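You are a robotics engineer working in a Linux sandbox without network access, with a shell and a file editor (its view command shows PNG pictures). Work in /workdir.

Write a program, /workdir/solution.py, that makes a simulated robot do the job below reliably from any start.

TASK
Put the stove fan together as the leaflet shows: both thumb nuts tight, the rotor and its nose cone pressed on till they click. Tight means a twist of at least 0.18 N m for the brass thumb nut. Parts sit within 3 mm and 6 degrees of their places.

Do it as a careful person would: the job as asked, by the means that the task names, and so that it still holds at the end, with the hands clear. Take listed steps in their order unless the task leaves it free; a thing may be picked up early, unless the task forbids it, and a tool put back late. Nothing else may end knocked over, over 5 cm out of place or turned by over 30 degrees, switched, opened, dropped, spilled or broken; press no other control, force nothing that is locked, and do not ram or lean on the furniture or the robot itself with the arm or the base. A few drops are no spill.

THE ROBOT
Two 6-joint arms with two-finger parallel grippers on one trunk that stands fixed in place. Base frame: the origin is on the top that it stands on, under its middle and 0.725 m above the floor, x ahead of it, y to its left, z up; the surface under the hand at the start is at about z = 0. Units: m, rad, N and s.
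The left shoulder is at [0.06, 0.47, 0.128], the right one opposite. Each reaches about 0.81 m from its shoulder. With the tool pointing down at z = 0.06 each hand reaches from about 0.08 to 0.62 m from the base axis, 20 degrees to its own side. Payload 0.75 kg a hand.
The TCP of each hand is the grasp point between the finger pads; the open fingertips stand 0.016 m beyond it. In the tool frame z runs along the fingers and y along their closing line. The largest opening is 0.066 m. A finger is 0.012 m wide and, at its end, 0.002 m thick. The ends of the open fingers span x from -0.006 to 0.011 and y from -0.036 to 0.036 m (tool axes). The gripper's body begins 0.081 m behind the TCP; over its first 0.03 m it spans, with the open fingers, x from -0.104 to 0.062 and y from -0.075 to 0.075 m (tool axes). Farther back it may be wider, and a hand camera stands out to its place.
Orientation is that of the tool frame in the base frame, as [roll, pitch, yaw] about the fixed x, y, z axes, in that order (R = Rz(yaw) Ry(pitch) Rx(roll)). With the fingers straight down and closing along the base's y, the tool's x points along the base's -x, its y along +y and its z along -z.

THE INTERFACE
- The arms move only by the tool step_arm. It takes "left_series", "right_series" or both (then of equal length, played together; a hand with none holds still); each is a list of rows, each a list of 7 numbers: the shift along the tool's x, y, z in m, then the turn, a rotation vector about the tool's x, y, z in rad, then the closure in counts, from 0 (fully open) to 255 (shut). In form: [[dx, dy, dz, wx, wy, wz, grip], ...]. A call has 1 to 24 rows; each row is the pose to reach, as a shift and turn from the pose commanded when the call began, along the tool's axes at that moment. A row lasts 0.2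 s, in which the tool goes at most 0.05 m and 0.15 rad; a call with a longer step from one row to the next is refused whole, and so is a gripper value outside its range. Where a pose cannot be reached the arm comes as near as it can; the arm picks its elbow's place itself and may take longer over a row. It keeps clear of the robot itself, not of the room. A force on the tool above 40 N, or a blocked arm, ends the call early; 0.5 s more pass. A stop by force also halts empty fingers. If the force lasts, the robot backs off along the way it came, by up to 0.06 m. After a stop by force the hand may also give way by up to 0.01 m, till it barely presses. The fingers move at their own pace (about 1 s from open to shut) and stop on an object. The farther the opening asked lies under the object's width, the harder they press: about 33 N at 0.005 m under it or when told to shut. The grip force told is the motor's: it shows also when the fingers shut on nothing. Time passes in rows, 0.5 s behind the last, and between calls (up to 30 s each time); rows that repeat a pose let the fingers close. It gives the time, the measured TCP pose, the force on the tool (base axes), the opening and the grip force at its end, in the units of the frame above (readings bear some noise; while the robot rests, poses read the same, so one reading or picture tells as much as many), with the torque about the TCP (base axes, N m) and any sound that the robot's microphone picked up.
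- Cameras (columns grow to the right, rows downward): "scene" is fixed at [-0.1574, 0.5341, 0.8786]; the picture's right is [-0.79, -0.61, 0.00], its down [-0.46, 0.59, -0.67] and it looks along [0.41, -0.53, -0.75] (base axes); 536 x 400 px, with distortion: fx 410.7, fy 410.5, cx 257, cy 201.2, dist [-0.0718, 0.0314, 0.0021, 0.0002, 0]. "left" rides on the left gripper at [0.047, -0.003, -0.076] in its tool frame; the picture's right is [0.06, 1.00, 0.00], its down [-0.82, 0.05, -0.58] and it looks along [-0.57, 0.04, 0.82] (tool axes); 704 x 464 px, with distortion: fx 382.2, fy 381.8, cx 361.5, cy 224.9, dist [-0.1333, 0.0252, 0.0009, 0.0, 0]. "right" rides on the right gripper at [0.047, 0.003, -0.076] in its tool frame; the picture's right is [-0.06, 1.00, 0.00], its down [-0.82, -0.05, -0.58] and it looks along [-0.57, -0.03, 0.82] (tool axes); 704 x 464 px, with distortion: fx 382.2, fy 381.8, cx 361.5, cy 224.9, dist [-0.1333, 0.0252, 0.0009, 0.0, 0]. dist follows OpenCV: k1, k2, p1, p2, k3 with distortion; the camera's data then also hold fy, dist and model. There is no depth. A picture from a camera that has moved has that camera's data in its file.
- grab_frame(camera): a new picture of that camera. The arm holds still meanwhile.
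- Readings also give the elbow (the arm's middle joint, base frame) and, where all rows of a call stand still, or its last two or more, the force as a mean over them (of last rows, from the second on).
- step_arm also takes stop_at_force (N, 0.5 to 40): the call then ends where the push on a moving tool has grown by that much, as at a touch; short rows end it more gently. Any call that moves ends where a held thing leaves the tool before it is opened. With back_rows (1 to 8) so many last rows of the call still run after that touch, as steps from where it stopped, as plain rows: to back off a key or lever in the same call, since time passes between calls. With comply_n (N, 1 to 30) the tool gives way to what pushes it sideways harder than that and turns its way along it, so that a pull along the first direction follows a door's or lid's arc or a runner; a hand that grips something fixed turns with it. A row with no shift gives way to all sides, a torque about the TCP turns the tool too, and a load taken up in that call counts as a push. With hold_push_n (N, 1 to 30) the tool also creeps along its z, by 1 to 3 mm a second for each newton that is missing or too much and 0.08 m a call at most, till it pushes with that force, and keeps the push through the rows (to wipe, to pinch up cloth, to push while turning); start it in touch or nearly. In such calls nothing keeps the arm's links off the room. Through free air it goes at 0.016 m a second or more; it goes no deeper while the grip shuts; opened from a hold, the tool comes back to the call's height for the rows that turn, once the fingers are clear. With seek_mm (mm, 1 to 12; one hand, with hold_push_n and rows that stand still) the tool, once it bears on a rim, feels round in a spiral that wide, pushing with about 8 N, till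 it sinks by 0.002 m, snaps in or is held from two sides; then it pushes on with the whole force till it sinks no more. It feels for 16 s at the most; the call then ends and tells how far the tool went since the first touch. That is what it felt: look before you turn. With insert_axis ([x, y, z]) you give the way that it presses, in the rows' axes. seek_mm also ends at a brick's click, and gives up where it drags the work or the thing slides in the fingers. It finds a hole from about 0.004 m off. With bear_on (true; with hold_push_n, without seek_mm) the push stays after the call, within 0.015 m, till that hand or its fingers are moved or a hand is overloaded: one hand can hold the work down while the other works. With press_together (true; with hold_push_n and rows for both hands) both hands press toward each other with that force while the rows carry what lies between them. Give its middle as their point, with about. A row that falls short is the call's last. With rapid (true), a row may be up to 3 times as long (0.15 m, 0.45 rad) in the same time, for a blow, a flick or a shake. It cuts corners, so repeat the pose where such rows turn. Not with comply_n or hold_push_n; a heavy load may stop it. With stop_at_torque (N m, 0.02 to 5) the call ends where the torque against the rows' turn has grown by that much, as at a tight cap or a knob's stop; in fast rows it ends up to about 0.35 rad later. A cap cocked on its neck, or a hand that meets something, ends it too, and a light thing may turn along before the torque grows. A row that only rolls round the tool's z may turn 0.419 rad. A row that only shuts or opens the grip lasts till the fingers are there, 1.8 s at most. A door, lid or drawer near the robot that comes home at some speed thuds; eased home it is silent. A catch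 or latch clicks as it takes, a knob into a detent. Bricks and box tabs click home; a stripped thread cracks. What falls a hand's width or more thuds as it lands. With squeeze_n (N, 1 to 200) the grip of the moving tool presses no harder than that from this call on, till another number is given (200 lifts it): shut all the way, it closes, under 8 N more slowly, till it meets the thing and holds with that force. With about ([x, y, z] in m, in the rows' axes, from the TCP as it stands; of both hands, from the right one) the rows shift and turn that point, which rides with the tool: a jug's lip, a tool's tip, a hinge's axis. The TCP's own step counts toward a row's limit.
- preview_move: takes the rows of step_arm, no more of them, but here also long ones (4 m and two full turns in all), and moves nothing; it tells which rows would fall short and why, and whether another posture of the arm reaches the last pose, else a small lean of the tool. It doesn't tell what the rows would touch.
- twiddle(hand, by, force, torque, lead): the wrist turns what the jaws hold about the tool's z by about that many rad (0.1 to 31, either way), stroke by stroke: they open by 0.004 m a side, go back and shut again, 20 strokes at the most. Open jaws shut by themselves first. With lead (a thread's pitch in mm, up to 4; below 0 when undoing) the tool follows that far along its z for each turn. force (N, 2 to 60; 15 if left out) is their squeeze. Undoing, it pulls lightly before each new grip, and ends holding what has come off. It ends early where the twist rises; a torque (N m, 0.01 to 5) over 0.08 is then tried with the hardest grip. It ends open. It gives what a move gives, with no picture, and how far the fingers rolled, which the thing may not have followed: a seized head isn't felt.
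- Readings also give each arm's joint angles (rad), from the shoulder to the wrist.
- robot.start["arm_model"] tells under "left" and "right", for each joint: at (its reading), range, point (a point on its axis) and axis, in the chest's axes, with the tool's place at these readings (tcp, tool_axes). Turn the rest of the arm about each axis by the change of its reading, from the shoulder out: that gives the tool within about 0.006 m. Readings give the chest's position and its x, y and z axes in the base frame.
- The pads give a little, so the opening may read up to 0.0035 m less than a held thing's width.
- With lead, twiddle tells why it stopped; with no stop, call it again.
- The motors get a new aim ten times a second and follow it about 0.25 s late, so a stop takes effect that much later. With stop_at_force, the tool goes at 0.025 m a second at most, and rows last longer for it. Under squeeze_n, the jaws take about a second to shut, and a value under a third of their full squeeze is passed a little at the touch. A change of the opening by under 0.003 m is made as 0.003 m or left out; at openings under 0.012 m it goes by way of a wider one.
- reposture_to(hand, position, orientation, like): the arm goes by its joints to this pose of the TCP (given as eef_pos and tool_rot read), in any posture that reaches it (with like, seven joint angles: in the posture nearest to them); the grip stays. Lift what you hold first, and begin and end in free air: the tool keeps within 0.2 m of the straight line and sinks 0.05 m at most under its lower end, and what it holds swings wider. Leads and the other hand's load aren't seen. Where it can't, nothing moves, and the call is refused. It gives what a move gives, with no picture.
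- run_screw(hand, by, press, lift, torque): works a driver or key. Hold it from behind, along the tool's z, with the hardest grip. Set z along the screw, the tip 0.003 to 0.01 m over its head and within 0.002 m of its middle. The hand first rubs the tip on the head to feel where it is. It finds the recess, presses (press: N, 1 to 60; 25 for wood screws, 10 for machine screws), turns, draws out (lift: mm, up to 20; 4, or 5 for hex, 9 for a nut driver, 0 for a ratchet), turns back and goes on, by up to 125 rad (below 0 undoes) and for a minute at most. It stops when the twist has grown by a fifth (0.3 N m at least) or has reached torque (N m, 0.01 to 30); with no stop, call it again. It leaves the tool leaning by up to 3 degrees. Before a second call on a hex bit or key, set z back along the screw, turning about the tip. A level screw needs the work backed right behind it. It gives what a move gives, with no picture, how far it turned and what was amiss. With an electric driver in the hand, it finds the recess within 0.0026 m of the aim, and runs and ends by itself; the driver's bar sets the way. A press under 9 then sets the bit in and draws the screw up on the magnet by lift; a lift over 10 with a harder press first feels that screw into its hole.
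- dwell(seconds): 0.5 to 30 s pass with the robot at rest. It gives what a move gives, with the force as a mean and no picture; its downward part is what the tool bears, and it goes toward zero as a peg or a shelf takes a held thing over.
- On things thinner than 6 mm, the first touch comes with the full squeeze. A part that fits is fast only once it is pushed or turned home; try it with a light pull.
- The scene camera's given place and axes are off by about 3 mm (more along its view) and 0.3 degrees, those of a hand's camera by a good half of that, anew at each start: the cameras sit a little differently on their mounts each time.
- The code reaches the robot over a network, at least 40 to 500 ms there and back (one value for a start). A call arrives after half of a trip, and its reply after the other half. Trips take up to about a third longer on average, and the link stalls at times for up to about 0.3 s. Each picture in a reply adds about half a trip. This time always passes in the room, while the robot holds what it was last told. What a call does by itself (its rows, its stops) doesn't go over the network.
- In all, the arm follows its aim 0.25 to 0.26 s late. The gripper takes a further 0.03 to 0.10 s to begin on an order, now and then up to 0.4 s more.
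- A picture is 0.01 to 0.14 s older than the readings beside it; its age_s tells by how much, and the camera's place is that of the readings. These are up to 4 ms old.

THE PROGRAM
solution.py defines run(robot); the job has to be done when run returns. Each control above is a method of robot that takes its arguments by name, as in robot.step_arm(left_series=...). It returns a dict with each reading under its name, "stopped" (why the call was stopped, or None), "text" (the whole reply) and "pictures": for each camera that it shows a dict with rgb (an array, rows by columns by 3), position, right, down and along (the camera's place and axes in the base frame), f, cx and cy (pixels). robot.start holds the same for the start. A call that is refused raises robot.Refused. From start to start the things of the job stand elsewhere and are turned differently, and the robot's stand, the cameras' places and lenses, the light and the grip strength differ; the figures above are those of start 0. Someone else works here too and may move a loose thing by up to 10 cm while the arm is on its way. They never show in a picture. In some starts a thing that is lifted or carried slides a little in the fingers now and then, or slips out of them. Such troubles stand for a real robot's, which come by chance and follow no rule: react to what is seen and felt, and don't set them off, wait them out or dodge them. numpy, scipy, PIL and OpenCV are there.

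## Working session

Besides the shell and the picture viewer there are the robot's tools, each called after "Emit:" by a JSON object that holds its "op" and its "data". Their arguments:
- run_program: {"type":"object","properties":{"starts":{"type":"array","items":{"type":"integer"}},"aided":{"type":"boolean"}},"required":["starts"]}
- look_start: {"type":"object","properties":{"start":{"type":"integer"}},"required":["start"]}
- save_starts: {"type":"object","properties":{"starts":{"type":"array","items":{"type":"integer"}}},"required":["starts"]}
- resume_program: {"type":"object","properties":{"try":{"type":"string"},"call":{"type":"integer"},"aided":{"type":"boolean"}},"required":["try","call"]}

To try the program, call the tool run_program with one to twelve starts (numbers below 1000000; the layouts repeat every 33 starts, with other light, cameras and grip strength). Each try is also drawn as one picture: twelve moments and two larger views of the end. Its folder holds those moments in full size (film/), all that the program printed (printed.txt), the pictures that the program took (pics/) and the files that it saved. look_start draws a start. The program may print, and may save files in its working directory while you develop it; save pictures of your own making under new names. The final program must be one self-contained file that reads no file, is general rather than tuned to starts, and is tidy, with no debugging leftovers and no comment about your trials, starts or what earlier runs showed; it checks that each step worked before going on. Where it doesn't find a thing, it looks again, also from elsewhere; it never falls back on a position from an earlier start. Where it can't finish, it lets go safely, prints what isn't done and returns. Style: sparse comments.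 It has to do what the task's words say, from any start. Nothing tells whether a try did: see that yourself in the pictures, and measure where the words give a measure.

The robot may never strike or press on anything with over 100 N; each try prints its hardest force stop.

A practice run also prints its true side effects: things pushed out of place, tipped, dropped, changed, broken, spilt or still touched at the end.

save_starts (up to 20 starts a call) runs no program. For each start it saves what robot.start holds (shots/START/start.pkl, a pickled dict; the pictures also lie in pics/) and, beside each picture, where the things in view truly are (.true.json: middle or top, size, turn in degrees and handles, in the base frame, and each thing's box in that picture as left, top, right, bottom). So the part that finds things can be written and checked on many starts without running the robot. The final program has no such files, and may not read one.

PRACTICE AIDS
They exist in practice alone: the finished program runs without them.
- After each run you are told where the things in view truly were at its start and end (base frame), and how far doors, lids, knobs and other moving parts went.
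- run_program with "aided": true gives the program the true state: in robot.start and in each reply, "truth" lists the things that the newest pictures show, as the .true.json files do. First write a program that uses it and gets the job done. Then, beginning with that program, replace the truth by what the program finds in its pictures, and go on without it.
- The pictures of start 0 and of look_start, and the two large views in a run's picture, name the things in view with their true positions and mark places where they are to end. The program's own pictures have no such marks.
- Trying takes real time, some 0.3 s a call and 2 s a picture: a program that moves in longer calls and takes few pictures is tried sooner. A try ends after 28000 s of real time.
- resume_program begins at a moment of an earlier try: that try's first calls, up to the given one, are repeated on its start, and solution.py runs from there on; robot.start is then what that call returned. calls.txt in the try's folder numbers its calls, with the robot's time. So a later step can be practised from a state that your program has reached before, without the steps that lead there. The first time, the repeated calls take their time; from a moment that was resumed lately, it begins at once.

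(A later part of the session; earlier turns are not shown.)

```bash
cd /workdir/src; wc -l *.py; cat mk.sh; cat a_geom.py d_arm.py
```

```text
  117 a_geom.py
  157 b_shapes.py
  158 c_view.py
  419 d_arm.py
  270 e_scene.py
  308 f_hands.py
  422 g_fan.py
   74 tail_dev.py
   27 tail_exp.py
    6 tail_survey.py
 1958 total
cd /workdir/src; (cat [a-h]_*.py; echo "RESUME='$2'"; cat $1) > ../solution.py; python3 -c "import ast;ast.parse(open('/workdir/solution.py').read())"
"""Puts the stove fan together with two arms, guided by the hand cameras.

Solid models of the parts are fitted to the edges in the pictures. One Kalman filter
takes these fits and learns both where the parts are and how far each arm's readings are off.
"""
from collections import Counter
from functools import cache
from itertools import product

import cv2
import numpy as np
from scipy.spatial import ConvexHull
from scipy.spatial.distance import cdist
from scipy.spatial.transform import Rotation

MM = 0.001
PI = np.pi
UP = np.array([0.0, 0.0, 1.0])
DOWN = np.diag([-1.0, 1.0, -1.0])
FAR = 90  # widest search for an outline, in pixels


class Failed(Exception):
    """A step that did not work out."""


class Lost(Failed):
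    """A thing is not where it was thought to be."""

    def __init__(self, thing, how):
        super().__init__(f'the {thing.kind} {how}')
        self.thing = thing


# ---------------------------------------------------------------- geometry

def rot(w):
    return Rotation.from_rotvec(w).as_matrix()


def rotvec(R):
    return Rotation.from_matrix(R).as_rotvec()


def about(axis, angle):
    """Rotation matrices about the x, y or z axis (0, 1, 2), for one angle or many."""
    i, j = (axis + 1) % 3, (axis + 2) % 3
    R = np.zeros(np.shape(angle) + (3, 3))
    R[..., axis, axis] = 1
    R[..., i, i] = R[..., j, j] = np.cos(angle)
    R[..., j, i] = np.sin(angle)
    R[..., i, j] = -R[..., j, i]
    return R


def pose(R=np.eye(3), p=(0, 0, 0)):
    T = np.zeros(np.shape(R)[:-2] + (4, 4))
    T[..., :3, :3], T[..., :3, 3], T[..., 3, 3] = R, p, 1
    return T


def shift(x=0.0, y=0.0, z=0.0):
    return pose(p=(x, y, z))


def turn(axis, angle):
    return pose(about(axis, angle))


def inv(T):
    return pose(T[:3, :3].T, -T[:3, :3].T @ T[:3, 3])


def twist(x):
    return pose(rot(x[3:]), x[:3])


def untwist(T):
    return np.r_[T[:3, 3], rotvec(T[:3, :3])]


def adjoint(T):
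    R = T[:3, :3]
    return np.block([[R, np.cross(T[:3, 3], R.T).T], [np.zeros((3, 3)), R]])


def apply(T, P):
    return P @ np.swapaxes(T[..., :3, :3], -1, -2) + (T[..., None, :3, 3] if T.ndim > 2 else T[:3, 3])


def norm(v):
    return np.linalg.norm(v, axis=-1)


def unit(v):
    return v / (norm(v)[..., None] + 1e-12)


def wrap(a):
    return (a + PI) % (2 * PI) - PI


def yaw(T):
    return np.arctan2(T[1, 0] - T[0, 1], T[0, 0] + T[1, 1])


def tilt(T):
    return np.arccos(np.clip(T[2, 2], -1, 1))


def upright(T):
    return pose(about(2, yaw(T)), T[:3, 3])


def between(A, B, s):
    return A @ twist(untwist(inv(A) @ B) * s)


# ---------------------------------------------------------------- arms

CHAIN = ((2, (0, 0, 0)), (1, (0, 0, 0)), (1, (0.0595, 0, 0.3)), (2, (0, 0, 0.3)), (1, (0, 0, 0)), (2, (0, 0, 0.1997)))
LOWEST = np.array([-2.9, -1.7, 0.4, -2.9, -1.75, -2.93])
HIGHEST = np.array([2.9, 1.15, 3.0, 2.9, 2.12, 2.93])
SOFT = np.array([0, 3.0, 1.7, 3.0, 3.3, 0]) * 1e-3  # rad per N m of gravity
DROOP = np.array([0, 2.0, 0.5, 0, 0, 0]) * 1e-3
STICK = np.array([2, 7, 7, 3, 4, 2]) * 1e-3  # half the friction band
STICK_LOAD = np.array([0, 1.7, 0, 0, 0, 0]) * 1e-3
GAINS = np.array([135, 220, 340, 42, 115, 10.4])  # N m per rad
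SHOULDER, WRIST = np.eye(6)[[1, 5]]
OPEN = 0.066
PADS = np.array([0, 0, 0.01])
ARM_ERRORS = np.r_[15, 15, 20, 40, 40, 50,  # joint offsets
                   6, 6, 5, 6, 6, 1,  # base
                   1.3, 1.3, 1.5, 3, 3, 3,  # camera
                   0.1, 1.5, 2, 3, 5, 0.1,  # sag under gravity
                   [0.5] * 6] * 1e-3  # encoder rounding


def links(q):
    """The frame behind each joint, from the shoulder."""
    T, frames = np.eye(4), []
    for j, (axis, offset) in enumerate(CHAIN):
        T = T @ pose(about(axis, q[..., j]), offset)
        frames.append(T)
    return frames


def screws(frames):
    axes = np.array([T[:3, axis] for T, (axis, _) in zip(frames, CHAIN)])
    return np.c_[np.cross([T[:3, 3] for T in frames], axes), axes].T


def gravity(q, load=0.0):
    """Each joint's torque from the weight that it carries."""
    frames = links(q)
    S, torque = screws(frames), np.zeros(6)
    for link, at, mass in ((1, (0.03, 0, 0.15), 0.8), (2, (0, 0, 0.15), 0.7), (4, (0, 0, 0.1), 0.2),
                           (5, (-0.01, 0, -0.1), 0.7), (5, (0, 0, 0.01), load)):
        weight = -9.81 * mass * UP
        torque[:link + 1] += (np.r_[weight, np.cross(apply(frames[link], np.array(at)), weight)] @ S)[:link + 1]
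    return torque


def postures(T):
    """The joint angles, elbow up, that put the tool at T (from the shoulder)."""
    upper, bend = np.hypot(0.3, 0.0595), np.arctan2(0.0595, 0.3)
    wrist = T[:3, 3] - 0.1997 * T[:3, 2]
    c = (wrist @ wrist - upper ** 2 - 0.09) / (0.6 * upper)
    if abs(c) >= 1:
        return []
    e, swing = np.arccos(c), np.arctan2(wrist[1], wrist[0])
    lean = np.arctan2(norm(wrist[:2]), wrist[2]) - np.arctan2(0.3 * np.sin(e), upper + 0.3 * c)
    M = (about(2, swing) @ about(1, lean + e)).T @ T[:3, :3]
    a, b, c = np.arctan2(M[1, 2], M[0, 2]), tilt(M), np.arctan2(M[2, 1], -M[2, 0])
    return [np.array([swing, lean - bend, e + bend, *hand]) for hand in ((a, b, c), (wrap(a + PI), -b, wrap(c + PI)))]


def hand_spheres(width):
    """Spheres (x, y, z, radius) that cover the gripper, in the tool frame."""
    balls = [(x, y, -103, 22) for x in (-15, 15) for y in (-54, -18, 18, 54)]
    balls += [(x, y, z, 22) for x in (-82, -50, 41) for y in (-10, 10) for z in (-103, -135)]
    balls += [(0, 0, z, 42) for z in (-135, -170, -205)]
    for side in (-1, 1):
        for z, half, thick in ((13, 4, 2.5), (6, 5, 3), (-2, 6, 4), (-12, 8, 5.5), (-24, 10, 7.5), (-40, 13, 10), (-62, 18, 14)):
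            balls += [(2 + s * half, side * (width / MM / 2 + thick), z, thick) for s in (-1, 0, 1)]
    return np.array(balls) * MM


@cache
def finger_shape(width):
    """Both fingers, this many mm apart, in the tool frame."""
    return Shape([np.vstack([box(-4, 8, s * width / 2, s * (width / 2 + 3), 15, 16),
                             box(-32, 32, s * width / 2, s * (width / 2 + 28), -60, -59)]) for s in (-1, 1)], step=500)


class Arm:
    """One arm. Joint angles have the right arm's signs; poses are true poses as far as they are known."""

    trim, clicked = np.zeros(6), False

    def __init__(self, robot, name, belief):
        start = robot.start
        self.robot, self.name = robot, name
        self.side = 1 if name == 'left' else -1
        self.signs = np.array([-self.side, 1, 1, -self.side, 1, -self.side])
        self.shoulder = shift(*np.add(start['arm_model'][name]['point'][1], start['chest position']))
        self.error = np.zeros(len(ARM_ERRORS))
        self.error[19:21] = 1e-3
        self.rows = belief.add(self, ARM_ERRORS)
        self.grip, self.load, self.held_width = 0, 0.0, 0.0
        self.held = self.hold = self.origin = self.command = self.mount = None
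        self.read(start)

    def correct(self, change):
        self.error = self.error + change

    def read(self, reply):
        self.reply = reply
        self.width = reply[self.name + '_width']
        q = np.delete(reply[self.name + '_joint angles'], 2) * self.signs
        frames = [self.shoulder @ T for T in links(q)]
        S, at = screws(frames), frames[5][:3, 3]
        J = S[:3] + np.cross(S[3:].T, at).T
        self.q = q + J.T @ np.linalg.solve(J @ J.T + 0.05 * np.eye(3), reply[self.name + '_eef_pos'] - at)
        return reply

    def base(self):
        return self.shoulder @ twist(self.error[6:12])

    def bias(self, q):
        return self.error[:6] + self.error[18:24] * gravity(q, self.load) + self.error[24:]

    def tool(self, q=None):
        q = self.q if q is None else q
        return self.base() @ links(q + self.bias(q))[5]

    def lens(self):
        return self.mount @ twist(self.error[12:18])

    def eye(self):
        return self.tool() @ self.lens()

    def eye_jacobian(self):
        """How the camera moves in the base frame with each of the arm's errors."""
        S = screws([self.base() @ T for T in links(self.q + self.bias(self.q))])
        return np.hstack([S, adjoint(self.base()), adjoint(self.eye()), S * gravity(self.q, self.load), S])

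    def reach(self, T, near=None):
        """Joint angles for the tool pose T, or None."""
        found = [q - self.bias(q) for q in postures(inv(self.base()) @ T)]
        found = [q for q in found if (q > LOWEST).all() and (q < HIGHEST).all()]
        if near is None:
            return min((q for q in found if abs(q[3]) < 1.9), key=lambda q: abs(q[3]), default=None)
        return min((q for q in found if abs(q - near).max() < 1.5), key=lambda q: norm(q - near), default=None)

    def joints(self, T):
        q = self.reach(T, self.q)
        if q is None:
            raise Failed(f'the {self.name} arm cannot reach its goal')
        return q

    def spheres(self, q, width=None):
        """Centres (for one posture or many) and radii of spheres that cover the arm and what it holds."""
        frames = links(q + self.error[:6])
        hand = hand_spheres(self.width if width is None else width)
        if self.held:
            hand = np.vstack([hand, np.pad(apply(self.hold, self.held.shape.P[::7]), ((0, 0), (0, 1)))])
        forearm = np.linspace(0, 0.3, 7)[:, None] * UP
        centres = np.concatenate([apply(frames[2], forearm), apply(frames[5], hand[:, :3])], -2)
        return apply(self.base(), centres), np.r_[np.full(7, 0.04), hand[:, 3]]

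    def aim(self, q, way):
        """The command at which the joints come to rest at q after moving this way (0: held still)."""
        torque = gravity(q, self.load)
        return q - DROOP - SOFT * torque + way * (STICK + STICK_LOAD * abs(torque))

    def jump(self, q):
        """Goes by the joints, through free air."""
        command = self.aim(q, np.sign(q - self.q) * (abs(q - self.q) > 0.01))
        T = self.shoulder @ links(command)[5]
        try:
            reply = self.robot.reposture_to(hand=self.name, position=T[:3, 3].tolist(),
                                            orientation=Rotation.from_matrix(T[:3, :3]).as_euler('xyz').tolist(),
                                            like=np.insert(command * self.signs, 2, 0).tolist())
        except self.robot.Refused:
            if self.command is None:
                self.command = self.q
            return self.send([command])
        self.finish(reply, command)

    def finish(self, reply, command, may_stop=False):
        self.read(reply)
        self.command = None if reply['stopped'] else command
        DBG('lag', self)
        self.clicked |= any(sound in line for line in reply['text'].splitlines() if 'heard' in line for sound in ('snap', 'click'))
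        if self.held and self.width < self.held_width - 0.005:
            thing, self.held, self.load = self.held, None, 0.0
            thing.T = self.tool() @ self.hold
            raise Lost(thing, 'slipped out of the fingers')
        if reply['stopped'] and not may_stop:
            raise Failed(f"the {self.name} arm was stopped: {reply['stopped']}")

    def series(self, commands):
        back = inv(links(self.command)[5])
        return {self.name + '_series': [[*untwist(back @ links(c)[5]).tolist(), self.grip] for c in commands]}

    def send(self, commands):
        """Plays joint commands, one a row, with rows added where a step is long."""
        if self.command is None:
            self.jump(self.q)
        path = []
        for before, after in zip([self.command] + commands, commands):
            step = untwist(inv(links(before)[5]) @ links(after)[5])
            n = int(max(norm(step[:3]) / 0.035, norm(step[3:]) / 0.12, abs(after - before).max() / 0.2)) + 1
            path += list(np.linspace(before, after, n + 1)[1:])
        for k in range(0, len(path), 24):
            self.finish(self.robot.step_arm(**self.series(path[k:k + 24])), path[k:k + 24][-1])

    def follow(self, path, relax=True):
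        """Moves through joint angles, leaning each command against its joint's friction."""
        path = np.array([self.q] + list(path))
        moving = np.ptp(path, axis=0) > 0.003
        ways = np.sign(np.diff(path, axis=0)) * moving
        commands = [self.aim(self.q, 0.7 * ways[0])] + [self.aim(q, way) for q, way in zip(path[1:], ways)]
        self.send(commands + [commands[-1]] + [self.aim(path[-1], 0.5 * ways[-1])] * relax)

    def glide(self, q):
        """Goes by the joints, gently."""
        self.follow(np.linspace(self.q, q, 2 + int(abs((q - self.q) / [1, 1, 1, 2, 2, 3]).max() / 0.04))[1:])

    def line(self, goal, step=0.008, start=None):
        """Moves the tool along a straight line."""
        start = self.tool() if start is None else start
        span = untwist(inv(start) @ goal)
        n = int(max(norm(span[:3]), 0.1 * norm(span[3:])) / step) + 1
        self.follow([self.joints(between(start, goal, (k + 1) / n)) for k in range(n)])

    def roll(self, angle, step=0.4, **options):
        """Turns the wrist alone. Returns whether it was stopped."""
        n = int(abs(angle) / step) + 1
        rows = [[0, 0, 0, 0, 0, angle * min(k + 1, n) / n, self.grip] for k in range(n + 1)]
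        self.finish(self.robot.step_arm(**{self.name + '_series': rows}, **options), self.command + angle * WRIST, bool(options))
        return bool(self.reply['stopped'])

    def pressing(self, force, torque=(0, 0, 0), q=None):
        """The command with which the tool bears on something with this force and torque."""
        q = self.q if q is None else q
        give = np.r_[force, torque] @ self.point_jacobian(q, PADS) / GAINS
        return self.aim(q, np.clip(give / STICK, -0.5, 0.5)) + give

    def relax(self):
        self.send([self.aim(self.q, 0)] * 2)

    def point_jacobian(self, q, point):
        """How a point of the tool moves and the tool turns with each joint."""
        frames = [self.base() @ T for T in links(q + self.bias(q))]
        S = screws(frames)
        return np.vstack([S[:3] + np.cross(S[3:].T, apply(frames[5], point)).T, S[3:]])

    def hover(self, goal, point, rise):
        """The posture from which the shoulder alone lowers a point of the tool by `rise` to its goal."""
        q = self.joints(goal)
        return q + SHOULDER * rise / self.point_jacobian(q, point)[2, 1]

    def still(self):
        return self.aim(self.q, 0) if self.command is None else self.command

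    def nudge(self, target, which):
        """Backs the chosen joints off and lands them anew, always from the same side."""
        way, goal = np.array([1, -1, -1, 1, 1, 1]), target - self.trim
        rows = ([self.aim(goal - way * 0.016, -way)] * 2
                + [self.aim(goal - way * back, way) for back in (0.012, 0.008, 0.004, 0, 0)] + [self.aim(goal, 0)])
        self.send([np.where(which, row, self.still()) for row in rows])
        self.trim = self.trim + 0.4 * which * np.clip(self.q - target, -0.01, 0.01)

    def settle(self, goal, point, within, lean=0.02, least=0.002, level=False):
        """Brings a point of the tool in line with its goal, at least `least` short of it.

        The rest of the way is down by the shoulder alone, or along the fingers if the hand is level."""
        ideal = self.joints(goal)
        J = self.point_jacobian(ideal, point)
        if level:
            J = np.kron(np.eye(2), goal[:3, :3].T) @ J
            short, retreat = -J[2], -np.linalg.inv(J)[:, 2]
        else:
            short, retreat = J[2], SHOULDER / J[2, 1]
            J = J - np.outer(J[:, 1], J[2]) / J[2, 1]
        for _ in range(20):
            off = self.q - ideal
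            miss = J @ off
            DBG('settle', miss, off, short @ off)
            if norm(miss[:2]) < within and norm(miss[3:5]) < lean and abs(miss[5]) < 15 * within + level and short @ off > least:
                return
            change = -np.linalg.solve(J[[0, 1, 5], 3:], miss[[0, 1, 5]])
            target = self.q + np.r_[0, 0, 0, change]
            which = abs(target - self.q) > np.array([1, 1, 1, 2.5, 2.5, 10]) * within
            if short @ off < least:
                target, which = ideal + (least + 0.004) * retreat, retreat != 0
            elif not which.any() or norm((miss + J[:, 3:] @ change)[3:5]) > lean:
                target, which = ideal, abs(off) > np.array([0.002, 0.005 if level else 9, 0.005, 0.003, 0.003, 0.01])
            self.nudge(target, which)

    def lower(self, height, point, push, free=0.0):
        """Lowers a point of the tool by the shoulder alone. Past the free way it pushes with about `push` N. Returns what is left."""
        lever = -self.point_jacobian(self.q, point)[2, 1]
        give = 0.005 + push * lever / GAINS[1]
        command = np.where(SHOULDER, self.aim(self.q, SHOULDER), self.still())
        for _ in range(30):
            left = apply(self.tool(), point)[2] - height
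            excess = command[1] - self.aim(self.q, SHOULDER)[1]
            DBG('lower', left, excess)
            if left < 0.001 or excess > give:
                break
            step, free = max(min(left / lever, give + 0.003 - excess + free / lever), 0.002), 0
            before, command = command, command + step * SHOULDER
            self.send(list(np.linspace(before, command, 2 + int(step / 0.005))[1:]) + [command])
        return left

    def descend(self, goal, rise, within, push):
        """Brings the open fingers down to their goal. Returns how far they stayed above it."""
        for _ in range(3):
            self.line(self.tool(self.hover(goal, PADS, rise)))
            self.settle(goal, PADS, within, 0.025)
            left = self.lower(apply(goal, PADS)[2], PADS, push, rise)
            if left > -0.0018:
                break
        return left

    def set_fingers(self, width):
        self.grip = int(round(255 * np.clip(1 - width / OPEN, 0, 1)))
        self.send([self.still()] * 3)

    def photograph(self, belief):
        picture = self.robot.grab_frame(camera=self.name)['pictures'][self.name]
        axes = Rotation.from_matrix(np.c_[picture['right'], picture['down'], picture['along']]).as_matrix()
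        camera = inv(self.shoulder) @ pose(axes, picture['position'])
        if self.mount is None:
            self.mount = inv(links(self.q)[5]) @ camera
        for _ in range(2):
            frames = links(self.q)
            S = adjoint(inv(frames[5])) @ screws(frames)
            miss = untwist(inv(frames[5]) @ camera @ inv(self.mount))
            self.q = self.q + np.linalg.solve(S.T @ S + 1e-3 * np.eye(6), S.T @ miss)
        view = View(picture)
        view.arm, view.q = self, self.q
        view.mask_fingers(inv(self.lens()), self.width)
        self.recall(view, belief)
        return view

    def recall(self, view, belief):
        """Takes the arm as standing where it took this picture."""
        self.q = view.q
        self.error = np.r_[self.error[:24], np.zeros(6)]
        belief.reset(self.rows[24:], ARM_ERRORS[24:])


# ---------------------------------------------------------------- what is known

class Belief:
    """The joint covariance of the arms' errors and the things' poses."""

    def __init__(self):
        self.P, self.members = np.zeros((0, 0)), []

    def add(self, member, sigma):
        rows = len(self.P) + np.arange(len(sigma))
        self.P = np.pad(self.P, (0, len(sigma)))
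        self.members.append(member)
        self.reset(rows, sigma)
        return rows

    def reset(self, rows, sigma):
        self.P[rows, :] = self.P[:, rows] = 0
        self.loosen(rows, sigma)

    def loosen(self, rows, sigma):
        self.P[rows, rows] += np.square(sigma)

    def save(self):
        return self.P.copy(), [(member, {k: v for k, v in vars(member).items() if k in ('T', 'error')}) for member in self.members]

    def restore(self, saved):
        self.P, self.members = saved[0].copy(), [member for member, _ in saved[1]]
        for member, state in saved[1]:
            vars(member).update(state)

    def tie(self, thing, parent, sigma):
        """The thing's place now follows from its parent's, within sigma."""
        A = adjoint(inv(thing.T) @ parent.T)
        self.P[thing.rows] = A @ self.P[parent.rows]
        self.P[:, thing.rows] = self.P[:, parent.rows] @ A.T
        self.loosen(thing.rows, sigma)

    def shake(self, things, sigma):
        """These things may have moved together, by a twist of the first."""
        G = np.zeros((len(self.P), 6))
        for thing in things:
            G[thing.rows] = adjoint(inv(thing.T) @ things[0].T) * sigma
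        self.P += G @ G.T

    def expect(self, arm, thing):
        """The thing's pose before the camera, its Jacobian and its covariance."""
        H = np.zeros((6, len(self.P)))
        H[:, arm.rows] = -adjoint(inv(thing.T)) @ arm.eye_jacobian()
        H[:, thing.rows] = np.eye(6)
        return inv(arm.eye()) @ thing.T, H, H @ self.P @ H.T + np.diag(thing.roughness ** 2)

    def level(self, thing):
        """The thing is known to stand flat on the table."""
        H = np.eye(len(self.P))[thing.rows]
        spread, info = H @ self.P @ H.T + 1e-10 * np.eye(6), np.diag([0, 0, 1e8, 1e6, 1e6, 0])
        flat = shift(z=-thing.T[2, 3]) @ upright(thing.T)
        self.update(H, spread, np.linalg.solve(info + np.linalg.inv(spread), info @ untwist(inv(thing.T) @ flat)), info)

    def update(self, H, spread, offset, info):
        gain = self.P @ H.T
        change = gain @ np.linalg.solve(spread, offset)
        self.P -= gain @ info @ np.linalg.inv(np.eye(6) + spread @ info) @ gain.T
        self.P = (self.P + self.P.T) / 2
        for member in self.members:
            member.correct(change[member.rows])


class Thing:
    place = None  # where on the fan it is fitted
    run_down, twist = False, 0.0  # of a nut

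    def __init__(self, kind, T, sigma, belief):
        self.kind, self.shape, self.T = kind, SHAPES[kind], T
        self.rows = belief.add(self, sigma)
        self.roughness = np.repeat([0.15, 1.5], 3) * (0.02 if kind == 'leaflet' else 0.001)
        self.present, self.mounted = True, False

    def correct(self, change):
        self.T = self.T @ twist(change)
```

```bash
cd /workdir/src; cat g_fan.py tail_dev.py
```

```text
# ---------------------------------------------------------------- the job

STUD = 0.036
FAN = Shape([box(-60, 60, -43, 43, 0, 8), box(-35, 35, -24, 24, 0, 110), box(-81, 81, -42, 24, 100, 180)], step=500)
# kind: height of its seat on the stand, height at which it must find its way in, turns that fit,
# height at which it hovers, height below which it is in
SEATS = {'tile': (0.108, 0.110, np.arange(4) * PI / 2, 0.119, 0.1091),
         'sink': (0.112, 0.174, (0, PI), 0.182, 0.171),
         'motor': (0.1325, 0.1375, (0,), 0.151, 0.1345),
         'strap': (0.1455, 0.174, (0, PI), 0.182, 0.171),
         'spacer': (0.1499, 0.174, np.arange(12) * PI / 6, 0.182, 0.171),
         'nut': (0.1639, 0.174, np.arange(12) * PI / 6, 0.182, 0.172)}
TIGHT = 0.36  # at the wrist's motor, whose own friction takes up to 0.1 N m of it
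AXLES = {'rotor': 0.0144, 'cone': 0.0074}  # length of the pin that each goes on
SPIRAL = np.array([(0, 0), (0, 0), (0, -1), (1, 0), (-1, 0), (0, 1), (1.2, -1.2), (-1.2, -1.2), (1.2, 1.2), (-1.2, 1.2)]) * MM
PATIENCE = 2
LEAD = 0.001 / (2 * PI)  # of the studs' thread, per rad
STROKE = 2.8
SLACK = 0.0013  # left under a nut that is run down
FLATS = PI / 4  # of a thumb nut


class Job(Hands):
    sited = tangled = False

    def in_the_way(self, site):
        """The loose things that the fan would cover or screen if it stood at the site."""
        self.stand.present = False
        near = [t for t in self.things if t.kind in GRASPS and norm(t.T[:2, 3] - site[:2, 3]) < 0.22]
        found = [t for t in near if FAN.distance(apply(inv(site) @ t.T, t.shape.P)).min() < 0.015
                 or not self.options(t, extra=[(FAN, site)])]
        self.stand.present = True
        return found

    def place_stand(self):
        """Stands the stand where both arms reach it, with the dial toward the right arm."""
        stand = self.stand
        sites = [shift(x, y) for x in (0.18, 0.2, 0.22, 0.24) for y in (0, -0.02, 0.02)]
        site = min(sites, key=lambda T: len(self.in_the_way(T)) + 5 * norm(T[:2, 3] - [0.2, 0]))
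        DBG('site', site[:2, 3], [t.kind for t in self.in_the_way(site)])
        for thing in self.in_the_way(site):
            self.shift_aside(thing, lambda T: FAN.distance(apply(inv(site) @ T, thing.shape.P)).min() > 0.04
                             and self.options(thing, T, extra=[(FAN, site)]))

        def ways(T):
            return [(cost + second, arm, hold) for cost, arm, hold in self.options(stand, T)
                    for second in [self.access(arm, stand, site, hold)[0]] if second]
        if not ways(stand.T):
            self.shift_aside(stand, ways)
        _, arm, hold = min(ways(stand.T), key=lambda w: w[0])
        self.pick(arm, stand, hold)
        self.set_down(arm, site)
        self.sited = True

    def inspect(self, arm, seat, hold):
        """Looks at the fan with the empty hand, from where that hand will work."""
        self.take_over(arm)
        arm.set_fingers(OPEN)
        self.belief.shake(self.fan, np.array([1, 1, 0, 0, 0, 10]) * 1e-3)
        tool = seat @ inv(hold)
        for offset in (shift(0.0, -0.03 * -arm.side, 0), np.eye(4)):
            T = offset @ tool
            T[2, 3] = 0.225
            self.travel(arm, arm.reach(T))
            self.confirm(arm, self.stand)

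    def seat(self, kind, x, a, z=None):
        """Where a part belongs, by the part that guides it."""
        guide = self.all('sink')[0] if kind == 'motor' else self.stand
        T = upright(guide.T)
        T = pose(about(2, yaw(T) + PI * (abs(wrap(yaw(T) - yaw(self.stand.T))) > 2)), T[:3, 3]) @ shift(x) @ turn(2, a)
        T[2, 3] = SEATS[kind][0] if z is None else z
        return T

    def ways_to_fit(self, thing, x, T=None):
        """Awkwardness, arm, pose in the hand and turn on the fan for each way to carry a part straight to its seat."""
        ways = []
        for cost, arm, hold in self.options(thing, T, [self.right] if thing.kind == 'nut' else None)[:8]:
            for a in SEATS[thing.kind][2]:
                tool = self.seat(thing.kind, x, a) @ inv(hold)
                across = abs(tool[:3, 1] @ self.stand.T[:3, 1]) > 0.9
                q = arm.reach(shift(z=SEATS[thing.kind][3] - SEATS[thing.kind][0] + 0.025) @ tool)
                if q is not None and q[2] > 0.5 and abs(q[5]) < 2.8 and across != (thing.kind in ('motor', 'strap')):
                    ways.append((cost + 0.3 * abs(q[5] + (thing.kind == 'nut')) + 0.5 * (tool[0, 0] > 0.7), arm, hold, a))
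        return sorted(ways, key=lambda w: w[0])

    def bring(self, kind, x=0.0):
        """Picks a part up and lets it hover over its seat. Returns the arm and the part's turn on the fan."""
        thing = min(self.loose(kind), key=lambda t: (self.ways_to_fit(t, x) or [[99]])[0][0])
        if not self.ways_to_fit(thing, x):
            self.shift_aside(thing, lambda T: self.ways_to_fit(thing, x, T))
        _, arm, hold, a = self.ways_to_fit(thing, x)[0]
        self.inspect(arm, self.seat(kind, x, a), hold)
        self.pick(arm, thing, hold)
        self.hoist(arm)
        self.travel(arm, arm.reach(self.seat(kind, x, a, max(SEATS[kind][3] + 0.022, 0.2)) @ inv(arm.hold)))
        self.check_hold(arm)
        self.attend(arm, kind, self.seat(kind, x, a) @ inv(arm.hold))
        return arm, a

    def attend(self, arm, kind, tool):
        """Has the other hand watch while this one works on a part, down to this pose of the tool."""
        q = arm.joints(tool)
        rolled = [np.where(WRIST, roll, q) for roll in np.linspace(-STROKE, STROKE, 12) if kind == 'nut']
        self.post_witness(arm, self.seat(kind, 0, 0)[:3, 3] + ((SEATS[kind][3] - SEATS[kind][0]) / 2 + 0.01) * UP, [arm.q, q] + rolled)

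    def lead_in(self, arm, x, a):
        """Lowers the held part into the mouth of its seat, trying places round about till it goes in."""
        kind = arm.held.kind
        _, mouth, _, hover, inside = SEATS[kind]
        snug = kind in ('tile', 'motor')
        for aside in SPIRAL * (0.7 if snug else 1.1):
            arm.line(arm.tool(arm.hover(self.seat(kind, x, a, mouth) @ inv(arm.hold), arm.hold[:3, 3], hover - mouth)))
            self.cross_check(arm)
            arm.settle(shift(*aside) @ self.seat(kind, x, a, mouth) @ inv(arm.hold), arm.hold[:3, 3], 0.0003 if snug else 0.0006, 0.012)
            DBG('aimed', self, arm, self.seat(kind, x, a, mouth))
            arm.lower(inside - 0.005, arm.hold[:3, 3], 5)
            self.belief.shake(self.fan, np.array([1, 1, 0, 0, 0, 10]) * 1e-3)
            self.cross_check(arm)
            DBG('in', kind, untwist(inv(self.seat(kind, x, a, inside)) @ arm.tool() @ arm.hold))
            if (arm.tool() @ arm.hold)[2, 3] < inside:
                return
        raise Failed(f'the {kind} does not go in')

    def mount(self, thing, T, x, sigma=PLAY):
        thing.T, thing.present, thing.mounted, thing.place = T, True, True, x
        self.belief.tie(thing, self.stand, sigma)

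    def fitted(self, kind, x):
        return next((t for t in self.all(kind) if t.mounted and t.place == x), None)

    def fit_part(self, kind, x):
        rest, mouth = SEATS[kind][:2]
        arm, a = self.bring(kind, x)
        thing = arm.held
        self.lead_in(arm, x, a)
        if mouth - rest > 0.01:
            arm.line(self.seat(kind, x, a, rest + 0.005) @ inv(arm.hold), 0.004)
            if arm.lower(rest - 0.004, arm.hold[:3, 3], 6) > 0.008:
                raise Failed(f'the {kind} does not go all the way down')
        DBG('seated', kind, untwist(inv(self.seat(kind, x, a)) @ arm.tool() @ arm.hold))
        self.release(arm, GRASPS[kind][4], 0.222 - arm.tool()[2, 3])
        self.mount(thing, self.seat(kind, x, a), x, np.array([1, 1, 1.5, 40, 40, 20]) * 1e-3)
        self.watch([self.other(arm), arm], thing)
        off = untwist(inv(self.seat(kind, x, a)) @ thing.T)
        DBG('result', kind, off)
        if norm(off[:2]) > 0.0025 or off[2] > 0.0025 or norm(off[3:]) > 0.08:
            thing.mounted = False
            raise Failed(f'the {kind} does not sit right')
        self.mount(thing, self.seat(kind, x, a) @ shift(*off[:2] / 2), x)
        self.sight(self.view, thing)

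    def watch(self, arms, *parts):
        """Finds the fan again after it may have been dragged a little. The last arm has to see the parts, too."""
        self.belief.shake(self.fan, np.array([2, 2, 0, 0, 0, 30]) * 1e-3)
        for arm in arms[:-1]:
            self.look(arm, self.stand, *parts)
        self.confirm(arms[-1], self.stand, *parts)

    def take_nut(self, nut):
        """Grips a nut on its stud by two flats, with the wrist wound back for a stroke."""
        arm, hold = self.right, next(self.holds(nut))
        facings = [turn(2, k * FLATS) @ inv(hold) for k in range(8)]
        facing = min(((q[5], k) for k, F in enumerate(facings) for q in [arm.reach(upright(nut.T) @ F)]
                      if q is not None and q[5] > -STROKE - 0.05))[1]

        def goal():
            return upright(nut.T) @ facings[facing]

        if norm((arm.tool() @ hold - nut.T)[:3, 3]) > 0.02:
            arm.set_fingers(OPEN)
            self.travel(arm, self.above(arm, goal(), 0.045))
            self.watch([arm], nut)
            self.attend(arm, 'nut', goal())
            arm.set_fingers(0.042)
            arm.line(arm.tool(arm.hover(goal(), PADS, 0.007)))
        else:
            arm.roll(arm.reach(goal())[5] - arm.q[5])
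        self.watch(self.arms, nut)
        arm.descend(goal(), 0.007, 0.0008, 3)
        DBG('regrip', untwist(inv(goal()) @ arm.tool()), nut.T[2, 3] - SEATS['nut'][0], self.stand.T[:2, 3], yaw(self.stand.T))
        arm.set_fingers(0)
        if abs(arm.width - GRASPS['nut'][1] + 0.001) > 0.004:
            raise Failed('the nut is not between the fingers')

    def let_nut_go(self, nut, turned):
        """Opens and lifts the fingers a little, and notes where the nut's flats now are. Returns the way it has left."""
        arm, hold = self.right, next(self.holds(nut))
        nut.T = pose(about(2, yaw(arm.tool() @ hold)), nut.T[:3, 3] - LEAD * turned * UP)
        self.belief.loosen(nut.rows, np.array([0.1, 0.1, 0.3, 1, 1, 0]) * 1e-3)
        arm.relax()
        arm.set_fingers(0.042)
        arm.line(arm.tool(arm.hover(nut.T @ inv(hold), PADS, 0.007)))
        self.watch([self.left])
        return nut.T[2, 3] - SEATS['nut'][0]

    def run_down(self, x):
        """Starts a nut on its stud and turns it down to just over its spacer, so that the sink stays level."""
        arm, nut = self.right, self.fitted('nut', x)
        if nut:
            self.take_nut(nut)
        else:
            self.lead_in(arm, x, self.bring('nut', x)[1])
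            nut, arm.held, arm.load = arm.held, None, 0.0
            self.mount(nut, self.seat('nut', x, 0, (arm.tool() @ arm.hold)[2, 3]), x, PLAY * [1, 1, 7, 5, 5, 0.1])
        for _ in range(14):
            start = arm.q[5]
            arm.send([arm.pressing(-1.0 * UP)] * 2)
            snug = arm.roll(np.clip((nut.T[2, 3] - SEATS['nut'][0] - SLACK) / LEAD, 0.1, STROKE - start), 0.3, stop_at_torque=0.12)
            DBG('stroke', arm.q[5] - start, snug, np.array(arm.reply[arm.name + '_ft_torque']), arm.width)
            if self.let_nut_go(nut, arm.q[5] - start) < SLACK + (0.001 if snug else 0.0004):
                nut.run_down = True
                return self.hoist(arm, 0.045)
            self.take_nut(nut)
        raise Failed('a thumb nut does not run down')

    def tighten(self, x, torque):
        """Turns a nut, holding the fan down by it, until the wrist bears this torque."""
        arm, nut, push = self.right, self.fitted('nut', x), 18
        for _ in range(6):
            self.take_nut(nut)
            start, heading, borne = arm.q[5], yaw(self.stand.T), [0, 0]
            arm.send([arm.pressing(-push * UP)] * 3)
            while min(borne[-2:]) < torque and arm.q[5] < STROKE - 0.3:
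                arm.roll(0.025 if len(borne) < 4 or borne[-1] >= torque else np.interp(borne[-1], [0.1, 0.15, 0.3], [0.3, 0.15, 0.08]), 0.06)
                borne.append(arm.reply['right_ft_torque'][2])
                DBG('wring', arm.q[5] - start, borne[-1], GAINS[5] * (arm.command[5] - arm.q[5]), arm.reply[arm.name + '_force'][2] / 1e3, arm.width)
                if borne[-1] > 0.2 and len(borne) % 2:
                    self.watch([self.left])
                    if abs(yaw(self.stand.T) - heading) > 0.08:
                        push = min(push + 5, 30)
                        break
            left = self.let_nut_go(nut, arm.q[5] - start)
            DBG('tight', left, self.stand.T[:2, 3], yaw(self.stand.T))
            if min(borne[-2:]) >= torque and left < 0.002:
                nut.twist = torque
                return self.hoist(arm, 0.045)
        raise Failed('a thumb nut does not come tight')

    def axle(self, kind):
        """Where the rotor or the cone belongs."""
        T = pose(self.stand.T[:3, :3] @ about(0, PI / 2), apply(self.all('motor')[0].T, np.array([0, -0.0266, 0.014])))
        if kind == 'cone':
            T[:3, 3] = apply(self.all('rotor')[0].T, 0.0246 * UP)
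        return T

    def level_tool(self, kind, hold, gap, aside=(0, 0)):
        """The tool's pose, camera aslant, with the part on its axle and this gap to its place."""
        x = inv(hold)[:3, 0]
        return self.axle(kind) @ shift(*aside, gap) @ turn(2, 0.8 - np.arctan2(x[1], x[0])) @ inv(hold)

    def behind(self, gap):
        """The left hand's pose with its fingertips this far from the back of the sink."""
        return upright(self.stand.T) @ shift(0, 0.02 + FINGERTIP + gap, 0.14) @ turn(0, PI / 2) @ turn(2, -PI / 2)

    def gap(self, kind):
        """How far the part in the right hand is from its place."""
        off = (inv(self.axle(kind)) @ self.right.tool() @ self.right.hold)[:3, 3]
        DBG('gap', kind, off)
        return off[2]

    def follow_fan(self, sigma):
        self.belief.shake(self.fan, np.array(sigma) * 1e-3)
        for arm in self.arms:
            self.look(arm, self.stand)

    def both(self, commands, rows):
        """Moves both arms at once. Returns the larger of their forces."""
        series = {}
        for arm, command in zip(self.arms, commands):
            series.update(arm.series(list(np.linspace(arm.command, command, rows + 1)[1:]) + [command] * 3))
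        reply = self.left.robot.step_arm(**series)
        for arm, command in zip(self.arms, commands):
            arm.finish(reply, command, may_stop=True)
        if reply['stopped']:
            raise Failed(f"the press was stopped: {reply['stopped']}")
        return max(norm(reply.get(arm.name + '_mean force', reply[arm.name + '_force'])) for arm in self.arms)

    def thread(self, kind):
        """Holds the part before its axle while the left hand rocks the fan into it. Returns the left hand's pose at the upright fan."""
        arm, depth = self.right, AXLES[kind]
        for aside in SPIRAL:
            arm.settle(self.level_tool(kind, arm.hold, depth + 0.0015, aside), arm.hold[:3, 3], 0.0005, 0.02, -0.0005, True)
            short, backing, at_rest = self.gap(kind) - depth, self.behind(0), self.belief.save()
            for reach in (0.003, 0.0055, 0.008):
                self.left.line(backing @ shift(z=short + reach), 0.0015)
                self.follow_fan([1, 2, 1, 20, 3, 10])
                DBG('rock', reach, np.array(self.left.reply['left_force']) / 1e3)
                if self.gap(kind) < depth - 0.0033:
                    return backing
                if self.left.reply['left_force'] @ backing[:3, 2] < -8:
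                    break
            self.left.line(backing @ shift(z=-0.002), 0.002)
            self.belief.restore(at_rest)
            self.follow_fan([1, 1, 0, 0, 0, 10])
        raise Failed(f'the {kind} does not go on')

    def squeeze(self, backing):
        """Presses with the right hand against the left, harder and harder, till it clicks."""
        left, right = self.arms
        start = right.tool() @ shift(z=(inv(backing) @ left.tool())[2, 3] + 0.001)
        goals = left.joints(backing), right.joints(start)
        self.both([arm.aim(q, np.sign(q - arm.q)) for arm, q in zip(self.arms, goals)], 6)
        along = start[:3, 2]
        for force in np.arange(2.0, 36, 2):
            if right.clicked:
                break
            ahead = right.joints(start @ shift(z=(inv(start) @ right.tool())[2, 3]))
            felt = self.both([left.pressing(-force * along, q=goals[0]), right.pressing(force * along, q=ahead)], 2)
            DBG('squeeze', int(force), np.array(left.reply['left_mean force']) / 1e3, np.array(left.reply['right_mean force']) / 1e3, untwist(inv(start) @ right.tool()), (left.tool() - backing)[:3, 3], right.width)
            if felt > 33.5:
                break
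        self.both([arm.aim(arm.q, 0) for arm in self.arms], 6)

    def press_on(self, kind):
        arm, part, depth = self.right, self.loose(kind)[0], AXLES[kind]
        if not self.options(part, arms=[arm]):
            self.shift_aside(part, lambda T: self.options(part, T, [arm]))
        hold = self.options(part, arms=[arm])[0][2]
        self.take_over(arm)
        self.travel(arm, arm.reach(self.level_tool(kind, hold, depth + 0.045)))
        self.watch([arm])
        arm.line(self.level_tool(kind, hold, depth + 0.012))
        self.confirm(arm, self.stand)
        arm.line(self.level_tool(kind, hold, depth + 0.045))
        self.pick(arm, part, hold)
        self.hoist(arm)
        self.travel(arm, arm.reach(self.level_tool(kind, arm.hold, depth + 0.045)))
        self.check_hold(arm)
        self.travel(self.left, self.left.reach(self.behind(0.06)))
        for gap in (0.025, 0.008, 0.003):
            self.confirm(self.left, self.stand)
            self.left.line(self.behind(gap), 0.2 * gap + 0.001)
        for gap in (0.02, 0.005, 0.002):
            self.look(arm, self.stand)
            arm.line(self.level_tool(kind, arm.hold, depth + gap), 0.2 * gap + 0.001)
        self.look(arm, self.stand)
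        arm.clicked = False
        self.squeeze(self.thread(kind))
        self.follow_fan([1, 2, 1, 20, 3, 10])
        DBG('clicked', arm.clicked, self.gap(kind))
        if not arm.clicked:
            raise Failed(f'the {kind} does not click')
        spin = yaw(inv(self.axle(kind)) @ arm.tool() @ arm.hold)
        self.mount(part, self.axle(kind) @ turn(2, spin), 0, np.array([0.5, 0.5, 1.5, 10, 10, 100 * (kind == 'rotor')]) * 1e-3)
        arm.held, arm.load = None, 0.0
        arm.set_fingers(0.045)
        for hand in self.arms[::-1]:
            hand.line(hand.tool() @ shift(z=-0.045))
        arm.set_fingers(OPEN)
        self.belief.shake(self.fan, np.array([1, 2, 1, 20, 3, 10]) * 1e-3)
        self.belief.level(self.stand)
        self.watch([arm], part)
        DBG('pressed', (inv(self.axle(kind)) @ part.T)[:3, 3])

    def get_clear(self):
        for arm in self.arms[::-1]:
            self.withdraw(arm)
        if self.stand:
            self.belief.level(self.stand)
        self.tangled = False

    def steps(self):
        """What is still to do, in order: the step's name, its method and the method's arguments."""
        if self.tangled:
            yield 'getting the hands clear', self.get_clear
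        for kind in self.missing():
            yield f'finding the {kind}', self.survey
        for arm in self.arms:
            if arm.held:
                yield f'putting the {arm.held.kind} back', self.put_back, arm
        if not self.sited:
            yield 'setting up the stand', self.place_stand
        for kind, x in (('tile', 0), ('sink', 0), ('motor', 0), ('strap', 0), ('spacer', STUD), ('spacer', -STUD)):
            if not self.fitted(kind, x):
                yield f'fitting the {kind}', self.fit_part, kind, x
        for x in (STUD, -STUD):
            if not getattr(self.fitted('nut', x), 'run_down', False):
                yield 'running a thumb nut down', self.run_down, x
        for x, torque in ((-STUD, 0.15), (STUD, TIGHT), (-STUD, TIGHT)):
            if getattr(self.fitted('nut', x), 'twist', 0) < torque:
                yield 'tightening a thumb nut', self.tighten, x, torque
        for kind in AXLES:
            if not self.fitted(kind, 0):
                yield f'pressing the {kind} on', self.press_on, kind

    def work(self):
        """Does the steps, taking up again what went wrong, till all is done or one step has failed too often."""
        failures = Counter()
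        for name, method, *arguments in iter(lambda: next(self.steps(), None), None):
            DBG('step', self, name)
            try:
                method(*arguments)
            except Exception as trouble:
                print(f'Trouble while {name}: {trouble}')
                DBG('trouble', trouble)
                self.tangled = True
                if isinstance(trouble, Lost):
                    self.forget(trouble.thing)
                failures[name] += 1
                if failures[name] > PATIENCE:
                    return

    def leave(self):
        """Sets down whatever is still held and takes both hands away."""
        for arm in self.arms[::-1]:
            for move in (self.withdraw, self.put_back, self.park):
                try:
                    if arm.held or move != self.put_back:
                        move(arm)
                except Exception as trouble:
                    print(f'Trouble while taking the {arm.name} hand away: {trouble}')


def run(robot):
    job = Job(robot)
    job.work()
    job.leave()
    job.tangled = False
    left = list(dict.fromkeys(name for name, *_ in job.steps()))
    print('Not done: ' + ', '.join(left) if left else 'The stove fan is put together.')

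import pickle, os, time, traceback, sys
np.set_printoptions(precision=1,suppress=True,linewidth=220)
class Rec:
    def __init__(s,robot): s.r=robot; s.n=0; s.start=robot.start; s.Refused=robot.Refused; s.truth=robot.start.get('truth'); s.seen=set()
    def __getattr__(s,name):
        f=getattr(s.r,name)
        def g(**kw):
            s.n+=1
            try: r=f(**kw)
            except s.Refused as e: print(s.n,'REFUSED',name,e); raise
            if r.get('truth'): s.truth=r['truth']
            if name!='grab_frame':
                for l in r['text'].split('\n'):
                    if l and not l.startswith(('time_s','left_','right_','chest','left joints','right joints')): print('   [%d] %s'%(s.n,l[:300]))
            return r
        return g
REC=None; NPIC=[0]
def draw(view,items):
    im=cv2.resize(((view.rgb[...,::-1]/255.)**0.75*255).astype(np.uint8),None,fx=2,fy=2,interpolation=cv2.INTER_CUBIC)
    for k,(sh,T) in enumerate(items):
        for u in view.outline(sh,T,[o for o in items if o[1] is not T])[1]: cv2.circle(im,tuple(np.rint((u*2+.5)*16).astype(int)),12,[(0,255,0),(0,0,255),(255,128,0),(255,0,255),(0,255,255)][k%5],-1,cv2.LINE_AA,4)
    return np.ascontiguousarray(im[::-1,::-1])
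def DBG(tag,*a):
    n=REC.n
    if tag in('study','hold'):
        job,view=a[:2]; arm=view.arm; back=inv(arm.eye())
        items=[(t.shape,back@t.T) for t in job.things if t.kind!='leaflet' and norm((back@t.T)[:3,3])<0.45 and (back@t.T)[2,3]>0.02]
        if tag=='hold': items=[(arm.held.shape,a[3])]+items; print(n,'hold',arm.held.kind,'%.2f'%a[4],untwist(arm.lens()@a[3]@inv(arm.hold))*1e3,'w %.1f'%(arm.width*1e3))
        else:
            if arm.held: items=[(arm.held.shape,inv(arm.lens())@arm.hold)]+items
            print(n,'look',arm.name,' '.join('%s %.2f'%(t.kind,s) for t,s in a[2].items() if s))
        os.makedirs('dbg',exist_ok=True); cv2.imwrite('dbg/%04d.jpg'%n,draw(view,items))
        pickle.dump(dict(tag=tag,q=view.q,width=arm.width,arm=arm.name,lens=arm.lens(),eye=arm.eye(),things=[(t.kind,t.T,t.mounted) for t in job.things],held=arm.held and arm.held.kind,hold=arm.hold,found=a[3] if tag=='hold' else None),open('dbg/%04d.pkl'%n,'wb'))
    elif tag=='cross':
        job,view,arm,found,score,change=a; back=inv(view.arm.eye())
        items=[(arm.held.shape,found),(finger_shape(round(arm.width/MM)),back@arm.tool())]+[(t.shape,back@t.T) for t in job.fan]
        cv2.imwrite('dbg/%04d.jpg'%n,draw(view,items)); print(n,'cross %.2f'%score,change*1e3)
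    elif tag=='lag':
        arm=a[0]
        if arm.command is not None:
            W=np.r_[arm.reply[arm.name+'_force'],arm.reply[arm.name+'_ft_torque']]
            open('lag.txt','a').write(' '.join(map(str,[n,arm.side,*arm.q,*arm.command,*(arm.command-arm.aim(arm.q,0)),*(-W@arm.point_jacobian(arm.q,np.zeros(3))),*W,*gravity(arm.q,arm.load)]))+'\n')
    elif tag=='survey':
        out=[dict(pic=dict(rgb=v.rgb,f=v.f[0],fy=v.f[1],cx=v.c[0],cy=v.c[1],dist=v.k),q=v.q,width=0.066,arm=v.arm.name,mount=v.arm.mount) for v in a[0]]
        pickle.dump((REC.start,out),open('survey%d.pkl'%n,'wb'))
    elif tag=='cand': print('   cand',a[0],(a[1][:2,3]*1e3).round(),'%.2f'%a[2])
    elif tag=='step':
        job=a[0]; job.view=None
        for arm in job.arms: arm.robot=None; arm.reply={key:v for key,v in arm.reply.items() if key!='pictures'}
        pickle.dump((job,0,REC.n),open('ck%04d.pkl'%n,'wb'))
        for arm in job.arms: arm.robot=REC
        print('=====',a[1],'call',n,flush=True)
    elif tag=='trouble':
        print('   at',' < '.join('%s:%d'%(f.name,f.lineno) for f in traceback.extract_tb(a[0].__traceback__)[::-1][:6]),type(a[0]).__name__)
    elif tag=='aimed':
        job,arm,T=a; print(n,'aimed',untwist(inv(T)@arm.tool()@arm.hold)*1e3)
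    else: print('  ' if tag in('settle','lower') else '',n,tag,*[np.round(np.asarray(x)*1e3,1) if isinstance(x,(np.ndarray,float)) else x for x in a])
def run(robot):
    global REC
    REC=Rec(robot); sys.modules[__name__]=sys.modules.get(__name__) or type(sys)(__name__); sys.modules[__name__].__dict__.update(globals())
    if RESUME:
        job,first,REC.n=pickle.load(open(RESUME,'rb'))
        for arm in job.arms: arm.robot=REC
        for t in job.belief.members:
            if isinstance(t,Thing): t.shape=SHAPES[t.kind]
    else: job=Job(REC)
    out=sys.stdout; sys.stdout=open('log.txt','w',buffering=1)
    try:
        job.work(); job.leave(); job.tangled=False
        left=list(dict.fromkeys(name for name,*_ in job.steps())); print('END',left[:2])
    finally:
        sys.stdout=out
    print(''.join(l[:110].rstrip()+'\n' for l in open('log.txt') if l.startswith(('Trouble','END')))[-500:])
```

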